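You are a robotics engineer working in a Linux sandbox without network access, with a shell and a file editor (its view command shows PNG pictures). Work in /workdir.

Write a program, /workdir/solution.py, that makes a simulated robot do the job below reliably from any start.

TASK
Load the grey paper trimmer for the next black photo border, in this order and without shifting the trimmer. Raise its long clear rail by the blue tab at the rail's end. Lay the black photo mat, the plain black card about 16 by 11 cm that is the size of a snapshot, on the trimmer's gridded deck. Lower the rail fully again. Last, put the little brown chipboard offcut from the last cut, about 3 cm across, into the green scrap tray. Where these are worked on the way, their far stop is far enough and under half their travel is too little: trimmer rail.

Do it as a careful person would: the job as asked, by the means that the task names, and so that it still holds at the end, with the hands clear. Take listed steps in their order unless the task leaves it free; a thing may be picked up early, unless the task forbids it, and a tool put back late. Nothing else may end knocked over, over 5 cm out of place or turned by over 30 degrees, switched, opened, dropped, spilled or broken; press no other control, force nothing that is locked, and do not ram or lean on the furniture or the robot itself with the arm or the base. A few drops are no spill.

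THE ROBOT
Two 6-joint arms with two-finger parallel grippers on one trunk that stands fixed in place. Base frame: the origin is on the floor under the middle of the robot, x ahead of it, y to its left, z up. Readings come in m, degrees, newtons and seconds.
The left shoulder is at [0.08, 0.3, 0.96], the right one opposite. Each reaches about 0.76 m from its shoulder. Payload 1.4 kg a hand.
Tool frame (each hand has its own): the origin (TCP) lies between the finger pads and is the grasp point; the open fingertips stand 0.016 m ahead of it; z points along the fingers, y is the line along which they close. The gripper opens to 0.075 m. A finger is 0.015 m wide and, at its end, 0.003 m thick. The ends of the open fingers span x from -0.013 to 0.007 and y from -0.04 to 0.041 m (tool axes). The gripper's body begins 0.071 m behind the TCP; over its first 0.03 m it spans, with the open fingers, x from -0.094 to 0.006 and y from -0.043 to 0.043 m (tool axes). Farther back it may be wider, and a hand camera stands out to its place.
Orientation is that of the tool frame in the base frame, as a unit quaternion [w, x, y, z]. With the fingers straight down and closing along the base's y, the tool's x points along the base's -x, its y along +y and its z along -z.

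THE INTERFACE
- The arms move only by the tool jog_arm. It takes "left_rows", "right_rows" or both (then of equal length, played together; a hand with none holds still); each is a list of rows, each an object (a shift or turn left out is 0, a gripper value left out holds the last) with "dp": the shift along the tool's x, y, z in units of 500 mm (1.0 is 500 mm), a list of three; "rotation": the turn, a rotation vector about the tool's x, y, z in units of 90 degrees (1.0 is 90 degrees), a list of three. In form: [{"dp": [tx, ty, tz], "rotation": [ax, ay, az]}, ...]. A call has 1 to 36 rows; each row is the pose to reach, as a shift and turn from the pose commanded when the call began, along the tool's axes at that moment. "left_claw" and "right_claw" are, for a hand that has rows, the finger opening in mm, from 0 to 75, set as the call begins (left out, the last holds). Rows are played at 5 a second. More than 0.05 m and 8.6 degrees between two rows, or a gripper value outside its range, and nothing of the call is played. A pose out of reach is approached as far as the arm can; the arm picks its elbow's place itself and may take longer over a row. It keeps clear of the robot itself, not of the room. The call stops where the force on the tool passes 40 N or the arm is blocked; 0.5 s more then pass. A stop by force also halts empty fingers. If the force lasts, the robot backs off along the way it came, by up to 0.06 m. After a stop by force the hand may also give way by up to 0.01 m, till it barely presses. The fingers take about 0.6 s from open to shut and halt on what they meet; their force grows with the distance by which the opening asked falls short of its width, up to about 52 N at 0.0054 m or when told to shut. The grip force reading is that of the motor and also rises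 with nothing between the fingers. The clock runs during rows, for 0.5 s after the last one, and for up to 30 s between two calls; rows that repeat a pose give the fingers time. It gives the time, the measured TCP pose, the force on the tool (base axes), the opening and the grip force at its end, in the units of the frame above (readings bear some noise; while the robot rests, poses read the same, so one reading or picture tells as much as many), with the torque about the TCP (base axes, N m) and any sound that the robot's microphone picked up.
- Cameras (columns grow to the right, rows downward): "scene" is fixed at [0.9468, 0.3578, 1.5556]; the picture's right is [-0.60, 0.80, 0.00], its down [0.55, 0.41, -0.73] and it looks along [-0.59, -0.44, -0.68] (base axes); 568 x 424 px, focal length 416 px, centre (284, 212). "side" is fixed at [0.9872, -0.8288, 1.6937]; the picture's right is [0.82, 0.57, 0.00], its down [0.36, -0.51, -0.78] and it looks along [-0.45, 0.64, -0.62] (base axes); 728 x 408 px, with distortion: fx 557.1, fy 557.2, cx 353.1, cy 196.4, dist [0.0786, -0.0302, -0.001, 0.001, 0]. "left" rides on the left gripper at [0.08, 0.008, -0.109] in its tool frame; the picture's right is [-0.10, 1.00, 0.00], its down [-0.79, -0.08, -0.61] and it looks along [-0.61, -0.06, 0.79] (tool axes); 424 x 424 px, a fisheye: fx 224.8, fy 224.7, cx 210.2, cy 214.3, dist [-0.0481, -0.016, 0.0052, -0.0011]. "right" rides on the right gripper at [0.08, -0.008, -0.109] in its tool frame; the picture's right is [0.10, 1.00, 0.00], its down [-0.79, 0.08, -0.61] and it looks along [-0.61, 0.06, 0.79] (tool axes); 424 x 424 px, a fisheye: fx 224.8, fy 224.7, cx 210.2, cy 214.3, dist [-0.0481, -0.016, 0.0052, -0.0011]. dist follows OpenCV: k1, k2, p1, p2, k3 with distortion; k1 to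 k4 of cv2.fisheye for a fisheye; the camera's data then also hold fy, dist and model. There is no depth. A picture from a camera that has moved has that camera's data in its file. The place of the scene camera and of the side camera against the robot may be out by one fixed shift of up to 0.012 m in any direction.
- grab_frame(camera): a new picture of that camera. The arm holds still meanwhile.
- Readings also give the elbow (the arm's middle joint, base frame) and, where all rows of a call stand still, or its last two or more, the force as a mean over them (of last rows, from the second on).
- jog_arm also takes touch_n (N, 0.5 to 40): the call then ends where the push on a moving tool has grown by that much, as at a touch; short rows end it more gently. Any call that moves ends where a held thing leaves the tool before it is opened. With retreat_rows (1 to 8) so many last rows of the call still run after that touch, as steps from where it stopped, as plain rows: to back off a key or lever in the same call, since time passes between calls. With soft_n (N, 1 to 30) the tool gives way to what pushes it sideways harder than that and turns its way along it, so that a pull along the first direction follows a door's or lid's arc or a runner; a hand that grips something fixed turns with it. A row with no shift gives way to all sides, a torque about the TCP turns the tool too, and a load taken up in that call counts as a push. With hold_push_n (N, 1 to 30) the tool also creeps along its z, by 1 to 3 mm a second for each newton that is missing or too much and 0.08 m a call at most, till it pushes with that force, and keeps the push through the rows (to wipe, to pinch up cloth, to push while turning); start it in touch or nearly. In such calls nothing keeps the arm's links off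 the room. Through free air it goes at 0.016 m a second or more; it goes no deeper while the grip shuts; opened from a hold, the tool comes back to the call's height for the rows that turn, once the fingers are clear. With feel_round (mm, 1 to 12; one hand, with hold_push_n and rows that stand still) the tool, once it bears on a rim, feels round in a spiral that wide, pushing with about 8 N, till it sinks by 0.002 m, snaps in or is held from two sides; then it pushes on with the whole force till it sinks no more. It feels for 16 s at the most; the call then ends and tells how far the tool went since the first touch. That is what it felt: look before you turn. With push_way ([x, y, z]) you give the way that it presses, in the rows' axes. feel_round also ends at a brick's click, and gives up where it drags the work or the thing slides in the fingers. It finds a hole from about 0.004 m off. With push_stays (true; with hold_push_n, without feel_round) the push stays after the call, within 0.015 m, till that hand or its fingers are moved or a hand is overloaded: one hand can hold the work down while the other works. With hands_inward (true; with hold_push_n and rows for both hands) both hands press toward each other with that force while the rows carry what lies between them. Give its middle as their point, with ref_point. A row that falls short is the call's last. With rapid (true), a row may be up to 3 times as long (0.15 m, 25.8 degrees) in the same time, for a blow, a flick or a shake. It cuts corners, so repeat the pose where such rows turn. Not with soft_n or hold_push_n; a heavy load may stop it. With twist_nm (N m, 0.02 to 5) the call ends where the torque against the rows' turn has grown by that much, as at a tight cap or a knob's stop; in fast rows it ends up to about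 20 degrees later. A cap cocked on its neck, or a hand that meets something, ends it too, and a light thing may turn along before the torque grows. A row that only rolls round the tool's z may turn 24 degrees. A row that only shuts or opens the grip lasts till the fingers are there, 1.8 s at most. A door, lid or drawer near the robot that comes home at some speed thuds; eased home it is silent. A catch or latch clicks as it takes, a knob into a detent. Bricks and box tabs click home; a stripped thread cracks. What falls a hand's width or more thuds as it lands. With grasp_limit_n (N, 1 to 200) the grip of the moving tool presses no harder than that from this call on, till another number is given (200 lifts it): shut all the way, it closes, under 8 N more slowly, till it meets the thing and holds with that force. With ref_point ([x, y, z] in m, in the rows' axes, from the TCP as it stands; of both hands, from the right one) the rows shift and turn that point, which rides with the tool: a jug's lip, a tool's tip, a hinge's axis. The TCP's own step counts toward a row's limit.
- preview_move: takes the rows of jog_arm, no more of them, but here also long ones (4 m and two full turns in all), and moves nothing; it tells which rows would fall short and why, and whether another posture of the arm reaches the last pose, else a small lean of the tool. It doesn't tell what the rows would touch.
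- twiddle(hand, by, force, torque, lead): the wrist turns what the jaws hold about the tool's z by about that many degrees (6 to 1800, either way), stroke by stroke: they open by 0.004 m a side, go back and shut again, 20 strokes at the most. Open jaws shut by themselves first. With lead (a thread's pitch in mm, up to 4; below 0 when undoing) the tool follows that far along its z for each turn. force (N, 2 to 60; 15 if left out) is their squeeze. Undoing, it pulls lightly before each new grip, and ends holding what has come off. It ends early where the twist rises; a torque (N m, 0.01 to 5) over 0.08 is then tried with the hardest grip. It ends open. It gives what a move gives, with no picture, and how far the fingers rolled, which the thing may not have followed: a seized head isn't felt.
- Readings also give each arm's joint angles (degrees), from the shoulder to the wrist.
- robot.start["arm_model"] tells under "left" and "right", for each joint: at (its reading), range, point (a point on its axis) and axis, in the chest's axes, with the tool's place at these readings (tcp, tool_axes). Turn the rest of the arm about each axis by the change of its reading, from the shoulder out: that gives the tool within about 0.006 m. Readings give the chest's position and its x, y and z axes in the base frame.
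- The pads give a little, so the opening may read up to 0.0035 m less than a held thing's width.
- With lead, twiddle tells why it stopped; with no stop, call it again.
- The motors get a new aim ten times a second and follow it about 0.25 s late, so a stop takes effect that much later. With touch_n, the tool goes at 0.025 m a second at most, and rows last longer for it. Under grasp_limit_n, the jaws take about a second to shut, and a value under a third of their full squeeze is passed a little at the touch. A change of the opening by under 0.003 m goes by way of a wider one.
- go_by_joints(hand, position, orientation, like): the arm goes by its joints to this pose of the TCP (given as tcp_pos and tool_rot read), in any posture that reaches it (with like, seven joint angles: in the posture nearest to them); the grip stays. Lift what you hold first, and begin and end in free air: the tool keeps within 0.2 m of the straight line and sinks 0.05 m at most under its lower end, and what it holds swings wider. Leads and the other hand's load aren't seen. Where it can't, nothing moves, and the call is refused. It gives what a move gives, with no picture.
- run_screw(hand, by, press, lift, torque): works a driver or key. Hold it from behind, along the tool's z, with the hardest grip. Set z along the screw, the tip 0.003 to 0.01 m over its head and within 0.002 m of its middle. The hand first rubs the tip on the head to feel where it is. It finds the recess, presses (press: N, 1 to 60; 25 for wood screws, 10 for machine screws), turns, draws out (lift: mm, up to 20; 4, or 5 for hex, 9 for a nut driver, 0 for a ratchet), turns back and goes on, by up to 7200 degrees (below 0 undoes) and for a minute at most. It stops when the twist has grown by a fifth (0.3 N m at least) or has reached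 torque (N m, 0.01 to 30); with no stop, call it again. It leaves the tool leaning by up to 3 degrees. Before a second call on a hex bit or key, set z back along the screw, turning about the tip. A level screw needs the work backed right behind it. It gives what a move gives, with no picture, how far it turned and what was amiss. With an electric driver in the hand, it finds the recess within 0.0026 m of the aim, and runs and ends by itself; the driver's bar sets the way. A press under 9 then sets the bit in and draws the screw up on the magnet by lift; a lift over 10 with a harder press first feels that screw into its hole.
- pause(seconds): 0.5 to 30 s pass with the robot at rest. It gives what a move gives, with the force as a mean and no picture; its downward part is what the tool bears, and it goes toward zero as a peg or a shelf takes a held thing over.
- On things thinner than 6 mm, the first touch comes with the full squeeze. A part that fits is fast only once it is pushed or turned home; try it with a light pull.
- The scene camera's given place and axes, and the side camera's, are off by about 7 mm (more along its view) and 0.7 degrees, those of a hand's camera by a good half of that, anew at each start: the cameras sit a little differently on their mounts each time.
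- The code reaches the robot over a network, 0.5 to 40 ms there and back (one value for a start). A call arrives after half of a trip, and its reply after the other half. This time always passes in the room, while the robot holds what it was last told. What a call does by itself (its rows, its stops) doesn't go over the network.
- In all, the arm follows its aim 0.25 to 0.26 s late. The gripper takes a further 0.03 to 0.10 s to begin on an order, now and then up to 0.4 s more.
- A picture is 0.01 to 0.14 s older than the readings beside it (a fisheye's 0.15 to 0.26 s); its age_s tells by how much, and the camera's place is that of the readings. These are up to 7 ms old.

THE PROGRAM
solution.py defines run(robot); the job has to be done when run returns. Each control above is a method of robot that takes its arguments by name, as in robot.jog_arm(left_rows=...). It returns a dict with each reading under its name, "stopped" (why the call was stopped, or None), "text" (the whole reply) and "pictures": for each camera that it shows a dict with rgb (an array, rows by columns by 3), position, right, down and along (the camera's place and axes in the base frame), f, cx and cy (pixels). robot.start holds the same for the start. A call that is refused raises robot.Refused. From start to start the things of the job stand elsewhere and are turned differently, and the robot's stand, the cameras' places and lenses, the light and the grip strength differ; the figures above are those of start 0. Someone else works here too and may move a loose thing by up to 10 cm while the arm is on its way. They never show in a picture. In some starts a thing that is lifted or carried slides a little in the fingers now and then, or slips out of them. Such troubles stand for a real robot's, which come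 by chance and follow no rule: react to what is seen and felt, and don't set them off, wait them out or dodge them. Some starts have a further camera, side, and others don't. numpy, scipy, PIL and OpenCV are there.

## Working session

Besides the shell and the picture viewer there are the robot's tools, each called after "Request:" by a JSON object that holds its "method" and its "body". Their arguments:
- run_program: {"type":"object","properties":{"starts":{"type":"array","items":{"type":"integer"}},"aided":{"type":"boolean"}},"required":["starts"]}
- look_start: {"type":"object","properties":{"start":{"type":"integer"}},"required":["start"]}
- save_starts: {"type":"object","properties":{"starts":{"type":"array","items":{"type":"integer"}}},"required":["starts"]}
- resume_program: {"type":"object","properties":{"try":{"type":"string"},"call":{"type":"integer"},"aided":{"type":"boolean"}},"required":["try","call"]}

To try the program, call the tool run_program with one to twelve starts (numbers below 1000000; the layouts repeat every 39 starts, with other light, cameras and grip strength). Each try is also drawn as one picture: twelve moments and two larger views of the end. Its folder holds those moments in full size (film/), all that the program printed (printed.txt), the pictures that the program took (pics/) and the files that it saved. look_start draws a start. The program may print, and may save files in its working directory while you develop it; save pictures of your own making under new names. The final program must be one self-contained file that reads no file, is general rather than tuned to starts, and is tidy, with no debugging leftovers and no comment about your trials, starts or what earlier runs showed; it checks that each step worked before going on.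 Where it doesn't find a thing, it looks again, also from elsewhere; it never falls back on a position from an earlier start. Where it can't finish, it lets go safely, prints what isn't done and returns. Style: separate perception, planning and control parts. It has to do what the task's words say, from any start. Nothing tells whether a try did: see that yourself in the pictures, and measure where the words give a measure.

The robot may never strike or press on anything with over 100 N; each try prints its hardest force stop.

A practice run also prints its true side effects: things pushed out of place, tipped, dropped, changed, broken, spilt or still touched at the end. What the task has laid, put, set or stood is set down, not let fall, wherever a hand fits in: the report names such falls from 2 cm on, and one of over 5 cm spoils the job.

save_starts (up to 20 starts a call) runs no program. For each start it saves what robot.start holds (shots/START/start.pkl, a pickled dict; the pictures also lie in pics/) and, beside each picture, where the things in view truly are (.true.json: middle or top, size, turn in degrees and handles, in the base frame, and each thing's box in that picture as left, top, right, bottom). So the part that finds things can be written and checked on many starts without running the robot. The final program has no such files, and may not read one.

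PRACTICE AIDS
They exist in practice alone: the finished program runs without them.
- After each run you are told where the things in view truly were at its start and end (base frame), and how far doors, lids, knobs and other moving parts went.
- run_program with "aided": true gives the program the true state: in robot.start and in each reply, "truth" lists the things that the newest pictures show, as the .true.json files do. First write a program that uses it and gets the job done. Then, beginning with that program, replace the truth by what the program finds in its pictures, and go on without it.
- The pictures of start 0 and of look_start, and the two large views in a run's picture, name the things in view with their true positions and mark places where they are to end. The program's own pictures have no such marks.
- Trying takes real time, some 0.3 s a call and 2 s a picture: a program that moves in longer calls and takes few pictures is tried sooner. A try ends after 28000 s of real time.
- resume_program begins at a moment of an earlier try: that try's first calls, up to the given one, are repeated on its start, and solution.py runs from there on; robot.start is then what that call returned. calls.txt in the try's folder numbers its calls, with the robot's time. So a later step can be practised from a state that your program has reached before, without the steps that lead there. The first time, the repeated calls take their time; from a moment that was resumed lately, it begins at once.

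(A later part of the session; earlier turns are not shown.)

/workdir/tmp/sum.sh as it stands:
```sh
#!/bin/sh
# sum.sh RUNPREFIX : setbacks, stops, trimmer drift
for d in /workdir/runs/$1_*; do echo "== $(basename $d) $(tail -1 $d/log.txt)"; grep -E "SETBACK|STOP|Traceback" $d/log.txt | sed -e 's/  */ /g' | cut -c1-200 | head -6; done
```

Request:
{"method": "run_program", "body": {"starts": [477,479,471], "aided": true}}

```text
start 477: the program ran to its end; ended at 427 s after 174 calls; force stops 0; side effects: none; picture: runs/059_start477/film.png
truly, at the start (base frame, m): trimmer rail middle [0.631, -0.037, 0.774], turned to -0.0 degrees (shut 0.0, open 100.0); black photo mat middle [0.453, 0.198, 0.762], its own corners [[0.358, 0.219, 0.76], [0.467, 0.102, 0.76], [0.547, 0.177, 0.76], [0.438, 0.294, 0.76]], 100% lying open; trimmer deck top [0.599, 0.009, 0.771], turned -45.0 degrees; chipboard offcut middle [0.616, 0.253, 0.761], turned 113.0 degrees; green scrap tray middle [0.566, 0.345, 0.775], turned 36.0 degrees; beach snapshot middle [0.318, 0.361, 0.762], its own corners [[0.227, 0.372, 0.76], [0.342, 0.272, 0.76], [0.409, 0.349, 0.76], [0.294, 0.449, 0.761]], 100% lying open; hills snapshot middle [0.463, 0.463, 0.762], its own corners [[0.375, 0.485, 0.76], [0.476, 0.373, 0.76], [0.552, 0.441, 0.76], [0.45, 0.554, 0.76]], 100% lying open; swing-out ruler middle [0.532, 0.098, 0.768], turned to 0.0 degrees (shut 0.0, open 90.0); rubber brayer middle [0.424, 0.601, 0.772], turned -42.0 degrees; journal card middle [0.548, 0.598, 0.761], its own corners [[0.486, 0.585, 0.76], [0.542, 0.534, 0.76], [0.61, 0.61, 0.76], [0.554, 0.661, 0.76]], 100% lying open; paper trimmer middle [0.598, 0.015, 0.77], turned -45.0 degrees; fern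 card middle [0.756, 0.331, 0.763], its own corners [[0.706, 0.291, 0.76], [0.779, 0.272, 0.763], [0.805, 0.37, 0.762], [0.732, 0.39, 0.76]], 100% lying open; rubber roller middle [0.474, 0.658, 0.776], turned to -0.1 degrees (shut 0.0, open 360.0); narrow black mat middle [0.633, 0.583, 0.761], its own corners [[0.551, 0.516, 0.76], [0.572, 0.497, 0.76], [0.715, 0.65, 0.76], [0.694, 0.67, 0.76]], 100% lying open; width stop middle [0.725, 0.117, 0.779], slid to 0.0 (shut 0.0, open 0.09)
truly, at the end (base frame, m): trimmer rail middle [0.631, -0.037, 0.774], turned to 0.2 degrees (shut 0.0, open 100.0); black photo mat middle [0.596, 0.015, 0.772], its own corners [[0.621, 0.109, 0.774], [0.5, 0.005, 0.77], [0.571, -0.079, 0.77], [0.693, 0.025, 0.773]], 100% lying open; trimmer deck top [0.599, 0.009, 0.771], turned -45.0 degrees; chipboard offcut middle [0.564, 0.345, 0.765], turned 131.0 degrees; green scrap tray middle [0.566, 0.345, 0.775], turned 36.0 degrees; rubber brayer middle [0.424, 0.601, 0.772], turned -42.0 degrees; beach snapshot middle [0.318, 0.361, 0.762], its own corners [[0.227, 0.372, 0.76], [0.342, 0.272, 0.76], [0.409, 0.349, 0.76], [0.294, 0.449, 0.761]], 100% lying open; hills snapshot middle [0.463, 0.463, 0.762], its own corners [[0.375, 0.485, 0.76], [0.476, 0.373, 0.76], [0.552, 0.441, 0.76], [0.45, 0.554, 0.76]], 100% lying open; rubber roller middle [0.474, 0.658, 0.776], turned to -0.1 degrees (shut 0.0, open 360.0)
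truly, parts that move: trimmer rail turns from 0 (shut) to 100 (open) degrees: -0 at the start, -0 to 99.5 on the way, 0.2 at the end; swing-out ruler turns from 0 (shut) to 90 (open) degrees: 0 at the start, 0 to 0 on the way, 0 at the end; rubber roller turns from 0 (shut) to 360 (open) degrees: -0.1 at the start, -0.1 to -0.1 on the way, -0.1 at the end; width stop slides from 0 (shut) to 90 (open) mm: 0 at the start, 0 to 0 on the way, 0 at the end

start 479: the program ran to its end; ended at 493 s after 234 calls; force stops 0; side effects: none; picture: runs/059_start479/film.png
truly, at the start (base frame, m): trimmer rail middle [0.595, -0.072, 0.774], turned to -0.0 degrees (shut 0.0, open 100.0); black photo mat middle [0.417, 0.163, 0.762], its own corners [[0.323, 0.183, 0.76], [0.432, 0.067, 0.76], [0.512, 0.142, 0.76], [0.403, 0.258, 0.76]], 100% lying open; trimmer deck top [0.563, -0.026, 0.771], turned -45.0 degrees; chipboard offcut middle [0.446, 0.273, 0.761], turned -53.0 degrees; green scrap tray middle [0.574, 0.27, 0.775], turned -45.0 degrees; beach snapshot middle [0.283, 0.325, 0.762], its own corners [[0.192, 0.337, 0.76], [0.307, 0.237, 0.76], [0.374, 0.314, 0.76], [0.259, 0.414, 0.761]], 100% lying open; hills snapshot middle [0.428, 0.428, 0.762], its own corners [[0.339, 0.45, 0.76], [0.441, 0.337, 0.76], [0.516, 0.405, 0.76], [0.415, 0.518, 0.76]], 100% lying open; rubber brayer middle [0.388, 0.566, 0.772], turned -42.0 degrees; swing-out ruler middle [0.496, 0.062, 0.768], turned to 0.0 degrees (shut 0.0, open 90.0); journal card middle [0.513, 0.562, 0.761], its own corners [[0.45, 0.55, 0.76], [0.506, 0.499, 0.76], [0.575, 0.575, 0.76], [0.519, 0.625, 0.76]], 100% lying open; narrow black mat middle [0.597, 0.548, 0.761],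 its own corners [[0.515, 0.481, 0.76], [0.536, 0.461, 0.76], [0.68, 0.615, 0.76], [0.659, 0.635, 0.76]], 100% lying open; rubber roller middle [0.438, 0.622, 0.776], turned to -0.1 degrees (shut 0.0, open 360.0); fern card middle [0.72, 0.296, 0.763], its own corners [[0.671, 0.256, 0.76], [0.744, 0.236, 0.763], [0.77, 0.335, 0.762], [0.697, 0.355, 0.76]], 100% lying open; paper trimmer middle [0.563, -0.02, 0.77], turned -45.0 degrees; width stop middle [0.689, 0.081, 0.779], slid to 0.0 (shut 0.0, open 0.09); black feather die-cut middle [0.793, 0.298, 0.763], turned -25.0 degrees
truly, at the end (base frame, m): trimmer rail middle [0.597, -0.065, 0.774], turned to -0.0 degrees (shut 0.0, open 100.0); black photo mat middle [0.563, -0.022, 0.776], its own corners [[0.592, 0.071, 0.774], [0.467, -0.029, 0.77], [0.536, -0.114, 0.774], [0.659, -0.014, 0.777]], 100% lying open; trimmer deck top [0.567, -0.017, 0.771], turned -48.0 degrees; chipboard offcut middle [0.564, 0.277, 0.765], turned -47.0 degrees; green scrap tray middle [0.574, 0.27, 0.775], turned -45.0 degrees; rubber brayer middle [0.388, 0.566, 0.772], turned -42.0 degrees; rubber roller middle [0.438, 0.622, 0.776], turned to -0.1 degrees (shut 0.0, open 360.0); hills snapshot middle [0.428, 0.428, 0.762], its own corners [[0.339, 0.45, 0.76], [0.441, 0.337, 0.76], [0.516, 0.405, 0.76], [0.415, 0.518, 0.76]], 100% lying open; beach snapshot middle [0.283, 0.325, 0.762], its own corners [[0.192, 0.337, 0.76], [0.307, 0.237, 0.76], [0.374, 0.314, 0.76], [0.259, 0.414, 0.761]], 100% lying open; journal card middle [0.513, 0.562, 0.761], its own corners [[0.45, 0.55, 0.76], [0.506, 0.499, 0.76], [0.575, 0.575, 0.76], [0.519, 0.625, 0.76]], 100% lying open
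truly, parts that move: trimmer rail turns from 0 (shut) to 100 (open) degrees: -0 at the start, -0 to 100 on the way, -0 at the end; swing-out ruler turns from 0 (shut) to 90 (open) degrees: 0 at the start, 0 to 0.1 on the way, 0.1 at the end; rubber roller turns from 0 (shut) to 360 (open) degrees: -0.1 at the start, -0.1 to -0.1 on the way, -0.1 at the end; width stop slides from 0 (shut) to 90 (open) mm: 0 at the start, 0 to 0 on the way, 0 at the end

start 471: the program ran to its end; ended at 374 s after 151 calls; force stops 0; side effects: none; picture: runs/059_start471/film.png
truly, at the start (base frame, m): trimmer rail middle [0.56, -0.037, 0.774], turned to -0.0 degrees (shut 0.0, open 100.0); black photo mat middle [0.382, 0.198, 0.762], its own corners [[0.287, 0.219, 0.76], [0.396, 0.102, 0.76], [0.477, 0.177, 0.76], [0.368, 0.294, 0.76]], 100% lying open; trimmer deck top [0.528, 0.009, 0.771], turned -45.0 degrees; chipboard offcut middle [0.5, 0.254, 0.761], turned -124.0 degrees; green scrap tray middle [0.491, 0.357, 0.775], turned 39.0 degrees; beach snapshot middle [0.247, 0.361, 0.762], its own corners [[0.157, 0.372, 0.76], [0.271, 0.272, 0.76], [0.338, 0.349, 0.76], [0.224, 0.449, 0.761]], 100% lying open; hills snapshot middle [0.392, 0.463, 0.762], its own corners [[0.304, 0.485, 0.76], [0.405, 0.373, 0.76], [0.481, 0.441, 0.76], [0.38, 0.554, 0.76]], 100% lying open; swing-out ruler middle [0.461, 0.098, 0.768], turned to 0.0 degrees (shut 0.0, open 90.0); rubber brayer middle [0.353, 0.601, 0.772], turned -42.0 degrees; fern card middle [0.685, 0.331, 0.763], its own corners [[0.635, 0.291, 0.76], [0.708, 0.272, 0.763], [0.735, 0.37, 0.762], [0.662, 0.39, 0.76]], 100% lying open; width stop middle [0.654, 0.117, 0.779], slid to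 0.0 (shut 0.0, open 0.09); journal card middle [0.477, 0.598, 0.761], its own corners [[0.415, 0.585, 0.76], [0.471, 0.534, 0.76], [0.54, 0.61, 0.76], [0.483, 0.661, 0.76]], 100% lying open; paper trimmer middle [0.528, 0.015, 0.77], turned -45.0 degrees; narrow black mat middle [0.562, 0.583, 0.761], its own corners [[0.48, 0.516, 0.76], [0.501, 0.497, 0.76], [0.644, 0.65, 0.76], [0.623, 0.67, 0.76]], 100% lying open; rubber roller middle [0.403, 0.658, 0.776], turned to -0.1 degrees (shut 0.0, open 360.0); black feather die-cut middle [0.758, 0.334, 0.763], turned -25.0 degrees
truly, at the end (base frame, m): trimmer rail middle [0.56, -0.037, 0.774], turned to 0.1 degrees (shut 0.0, open 100.0); black photo mat middle [0.529, 0.002, 0.772], its own corners [[0.567, 0.092, 0.774], [0.432, 0.006, 0.771], [0.491, -0.087, 0.769], [0.626, -0.001, 0.773]], 100% lying open; trimmer deck top [0.528, 0.009, 0.771], turned -45.0 degrees; chipboard offcut middle [0.51, 0.397, 0.765], turned 112.0 degrees; green scrap tray middle [0.491, 0.357, 0.775], turned 39.0 degrees; rubber brayer middle [0.353, 0.601, 0.772], turned -42.0 degrees; hills snapshot middle [0.392, 0.463, 0.762], its own corners [[0.304, 0.485, 0.76], [0.405, 0.373, 0.76], [0.481, 0.441, 0.76], [0.38, 0.554, 0.76]], 100% lying open; beach snapshot middle [0.247, 0.361, 0.762], its own corners [[0.157, 0.372, 0.76], [0.271, 0.272, 0.76], [0.338, 0.349, 0.76], [0.224, 0.449, 0.761]], 100% lying open; rubber roller middle [0.403, 0.658, 0.776], turned to -0.1 degrees (shut 0.0, open 360.0); journal card middle [0.477, 0.598, 0.761], its own corners [[0.415, 0.585, 0.76], [0.471, 0.534, 0.76], [0.54, 0.61, 0.76], [0.483, 0.661, 0.76]], 100% lying open
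truly, parts that move: trimmer rail turns from 0 (shut) to 100 (open) degrees: -0 at the start, -0 to 99.4 on the way, 0.1 at the end; swing-out ruler turns from 0 (shut) to 90 (open) degrees: 0 at the start, 0 to 0 on the way, 0 at the end; width stop slides from 0 (shut) to 90 (open) mm: 0 at the start, 0 to 0 on the way, 0 at the end; rubber roller turns from 0 (shut) to 360 (open) degrees: -0.1 at the start, -0.1 to -0.1 on the way, -0.1 at the end
```

```bash
cd /workdir; tmp/sum.sh 059; for d in runs/059*; do grep "TRUE black" $d/log.txt | sed -e 's/  */ /g' -e "s/'//g" -e 's/TRUE black photo mat//' | tail -n +4 | cut -c1-110; echo; done
```

```text
== 059_start471 [151   374] END cpu 71
[ 70 183] SETBACK test drop
[141 355] bin_offcut>trace l tip [-275.1 225.2 47.4] miss [-1.1 0.3 -0.5] F [-1.0, 0.4, 0.2] w 0.0 0.2 STOP stopped in row 12 (left hand): the held thing left the tool; the commanded pose is now the m
[141 355] SETBACK a move was cut short
== 059_start477 [174   427] END cpu 78
[ 69 179] SETBACK test drop
[137 354] SETBACK the fingers missed the offcut
[139 357] _b>back_off>grip l tip [-158.7 184.5 4.5] miss [-1.4 -0.2 2.3] F [-6.5, -0.8, 0.4] w 14.7 0.2 STOP None[ -3.2 68.6 45.5 60.7 79. 115.1]left hand out of reach, approached as far as the arm ca
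== 059_start479 [234   493] END cpu 124
[ 69 175] SETBACK test drop
[ 91 218] SETBACK the fingers caught more than the mat
[200 430] SETBACK the offcut has been moved
[ 76 196]  {centre: [0.348, 0.05, 0.766], top_z: 0.771, yaw: -99, cz: [0, 4, 9, 2]}
[101 256]  {centre: [0.529, 0.002, 0.774], top_z: 0.776, yaw: -148, cz: [14, 11, 9, 13]}
[118 303]  {centre: [0.529, 0.002, 0.772], top_z: 0.774, yaw: -148, cz: [14, 11, 9, 13]}

[ 75 192]  {centre: [0.384, 0.123, 0.762], top_z: 0.764, yaw: -37, cz: [-1, 0, 0, 0]}
[ 96 250]  {centre: [0.596, 0.015, 0.774], top_z: 0.776, yaw: -139, cz: [14, 10, 9, 13]}
[114 301]  {centre: [0.596, 0.015, 0.772], top_z: 0.774, yaw: -139, cz: [14, 10, 10, 13]}

[ 75 188]  {centre: [0.37, 0.016, 0.766], top_z: 0.77, yaw: -94, cz: [0, 5, 9, 1]}
[ 99 233]  {centre: [0.364, 0.033, 0.765], top_z: 0.769, yaw: -102, cz: [0, 3, 9, 1]}
[120 294]  {centre: [0.563, -0.022, 0.776], top_z: 0.781, yaw: -141, cz: [14, 10, 14, 17]}
```

```bash
cd /workdir && sed -n 625,650p src/b_perception.py && wc -l src/* && cat build.sh && grep -n "def try_pinch" -A60 src/c_planning.py | head -120
```

```text
    for view in views:
        seen, rays = np.float32(view.sees(plan.points) & on_table), view.pose.p - plan.points
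        sharpness = (0.045 * rays[..., 2] / np.linalg.norm(rays, axis=-1) ** 3).clip(0, 1)
        whole = cv2.blur(seen, (int(0.025 / cell),) * 2, borderType=cv2.BORDER_CONSTANT) > 0.93
        for layer, likeness in zip(total, offcut_likeness(plan, view, yaws)):
            layer += sharpness * whole * likeness
        weights = weights + sharpness * whole
    return plan.peaks(total / weights, yaws, count, 0.02)


def in_clear_sight(world, view, point):
    """Whether an offcut at this point would be hidden neither by the robot nor by the tray."""
    sight = world.tray.local(np.linspace(point + centred_rectangle([0.02, 0.02]), view.pose.p, 50))
    behind_tray = (outside(sight, *spans(TRAY_SIZE)) < 0.003) & (sight[..., 2] < TRAY_HEIGHT + 0.003)
    return view.sees(point + centred_rectangle([0.035, 0.035])[None]).all() and not behind_tray.any()


def find_offcut(world, views, near, radius=0.025, least=SURELY_OFFCUT):
    """Enter the offcut, if the views show it near a point."""
    likeness, pose = offcut_candidates(world, views, near, radius)[0]
    if likeness > least:
        world.offcut = Pose(world.ground(pose.p), pose.R)
    return likeness > least


def find_offcut_in_tray(world, views):
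  206 src/a_geometry.py
  662 src/b_perception.py
  489 src/c_planning.py
  110 src/d_control.py
  423 src/e_job.py
 1890 total
#!/bin/sh
# usage: build.sh [final] | build.sh [extra files placed before the harness]
cd /workdir
if [ "$1" = final ]; then cat src/[a-e]_*.py > solution.py; else cat src/[a-e]_*.py "$@" dev/harness.py > solution.py; fi
python -m py_compile solution.py && rm -rf __pycache__ && wc -l solution.py
369:def try_pinch(planner, mat, incline, slant, offset, flip):
370-    """The pinch at `offset` along the table's edge from the mat's middle, if it can be done."""
371-    edge = planner.world.pose("edge")
372-    place = edge.local(mat.p)[0] + offset
373-    far = edge.local(mat(centred_rectangle(MAT_SIZE)))[:, 1].max()
374-    free = overhang(edge, mat, place)
375-    bite = min(0.03, (free - 0.007) / np.cos(incline) ** 2, free + 0.003)
376-    if bite < 0.019 / np.sqrt(np.cos(incline)):
377-        return None
378-    flat = sideways(edge.yaw + np.pi / 2 + slant, 0, flip)
379-    R = turn(-incline * edge.R[:, 0]) @ flat
380-    stages = wedge_goals(R, edge([place, far, 0]), far + free, bite)
381-    around = stages[0]._replace(opening=stages[0].opening + 0.03)
382-    before = around.shifted(-(bite * np.cos(incline) + 0.012) * R[:, 2])
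383-    above = before.shifted(HOVER)._replace(firmness=(8, 4, 4))
384-    postures = [planner.posture(before)]
385-    for goal in (before, around, stages[0], stages[-1]):
386-        postures.append(planner.solve(goal, postures[-1].q))
387-        if not postures[-1].feasible or postures[-1].cost > 9:
388-            return None
389-    rising = planner.along([before, above], postures[0].q)
390-    rim = FINGERTIP - [0, 0, bite * (1 + np.cos(incline)) / 2]
391-    held = Pose(edge([place, -free, 0]) - flat @ rim, flat).inverse() @ mat
392-    if rising and plan_carry(planner, postures[-1].q, held):
393-        return Pinch(rising[-1].q, [above, before, around], stages, held)
394-    return None
395-
396-
397-def release_goals(tip, bearing, flip):
398-    """Goals that let the mat's near side down at a point of the deck. The opened fingers
399-    tip up until it slides off the lower one, on which it would otherwise stay."""
400-    lower_tip = FINGERTIP - [0, flip * RELEASE_OPENING / 2, 0]
401-    opened, tipped = (Goal(tip + 0.007 * UP, sideways(bearing, dip * DEG, flip), RELEASE_OPENING,
402-                           lower_tip, firmness, 0.003)
403-                      for dip, firmness in ((30, (18, 6, 6)), (72, (4, 12, 2))))
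404-    back = tipped.shifted(0.004 * UP - 0.015 * heading(bearing))
405-    return [opened, tipped, back, back.shifted(HOVER)._replace(firmness=(2, 5, 2))]
406-
407-
408-def far_side(held):
409-    """The middle of the held mat's far side, in the tool frame."""
410-    return np.r_[held.p[:2], held(centred_rectangle(MAT_SIZE))[:, 2].max()]
411-
412-
413-Carry = namedtuple("Carry", "path over release target")
414-
415-
416-def plan_carry(planner, q, held):
417-    """How to carry the mat, whose pose in the tool frame is `held`, low over the table
418-    and to let it down square on the deck. Or None."""
419-    tool, trimmer = planner.tool(q), planner.world.pose("trimmer")
420-    flip = np.sign(tool.R[2, 1])
421-    bearing = tool.yaw - flip * np.pi / 2
422-    skew = (Pose(np.zeros(3), sideways(0, 0, flip)) @ held).yaw
423-    foot = far_side(held)
424-
425-    def carried(point, bearing):
426-        return Goal(np.r_[point[:2], trimmer.p[2] + CARRY_HEIGHT],
427-                    sideways(bearing, 13 * DEG, flip), 0, foot, (15, 3, 3), 0.01)
428-
429-    def effort(choice):
```

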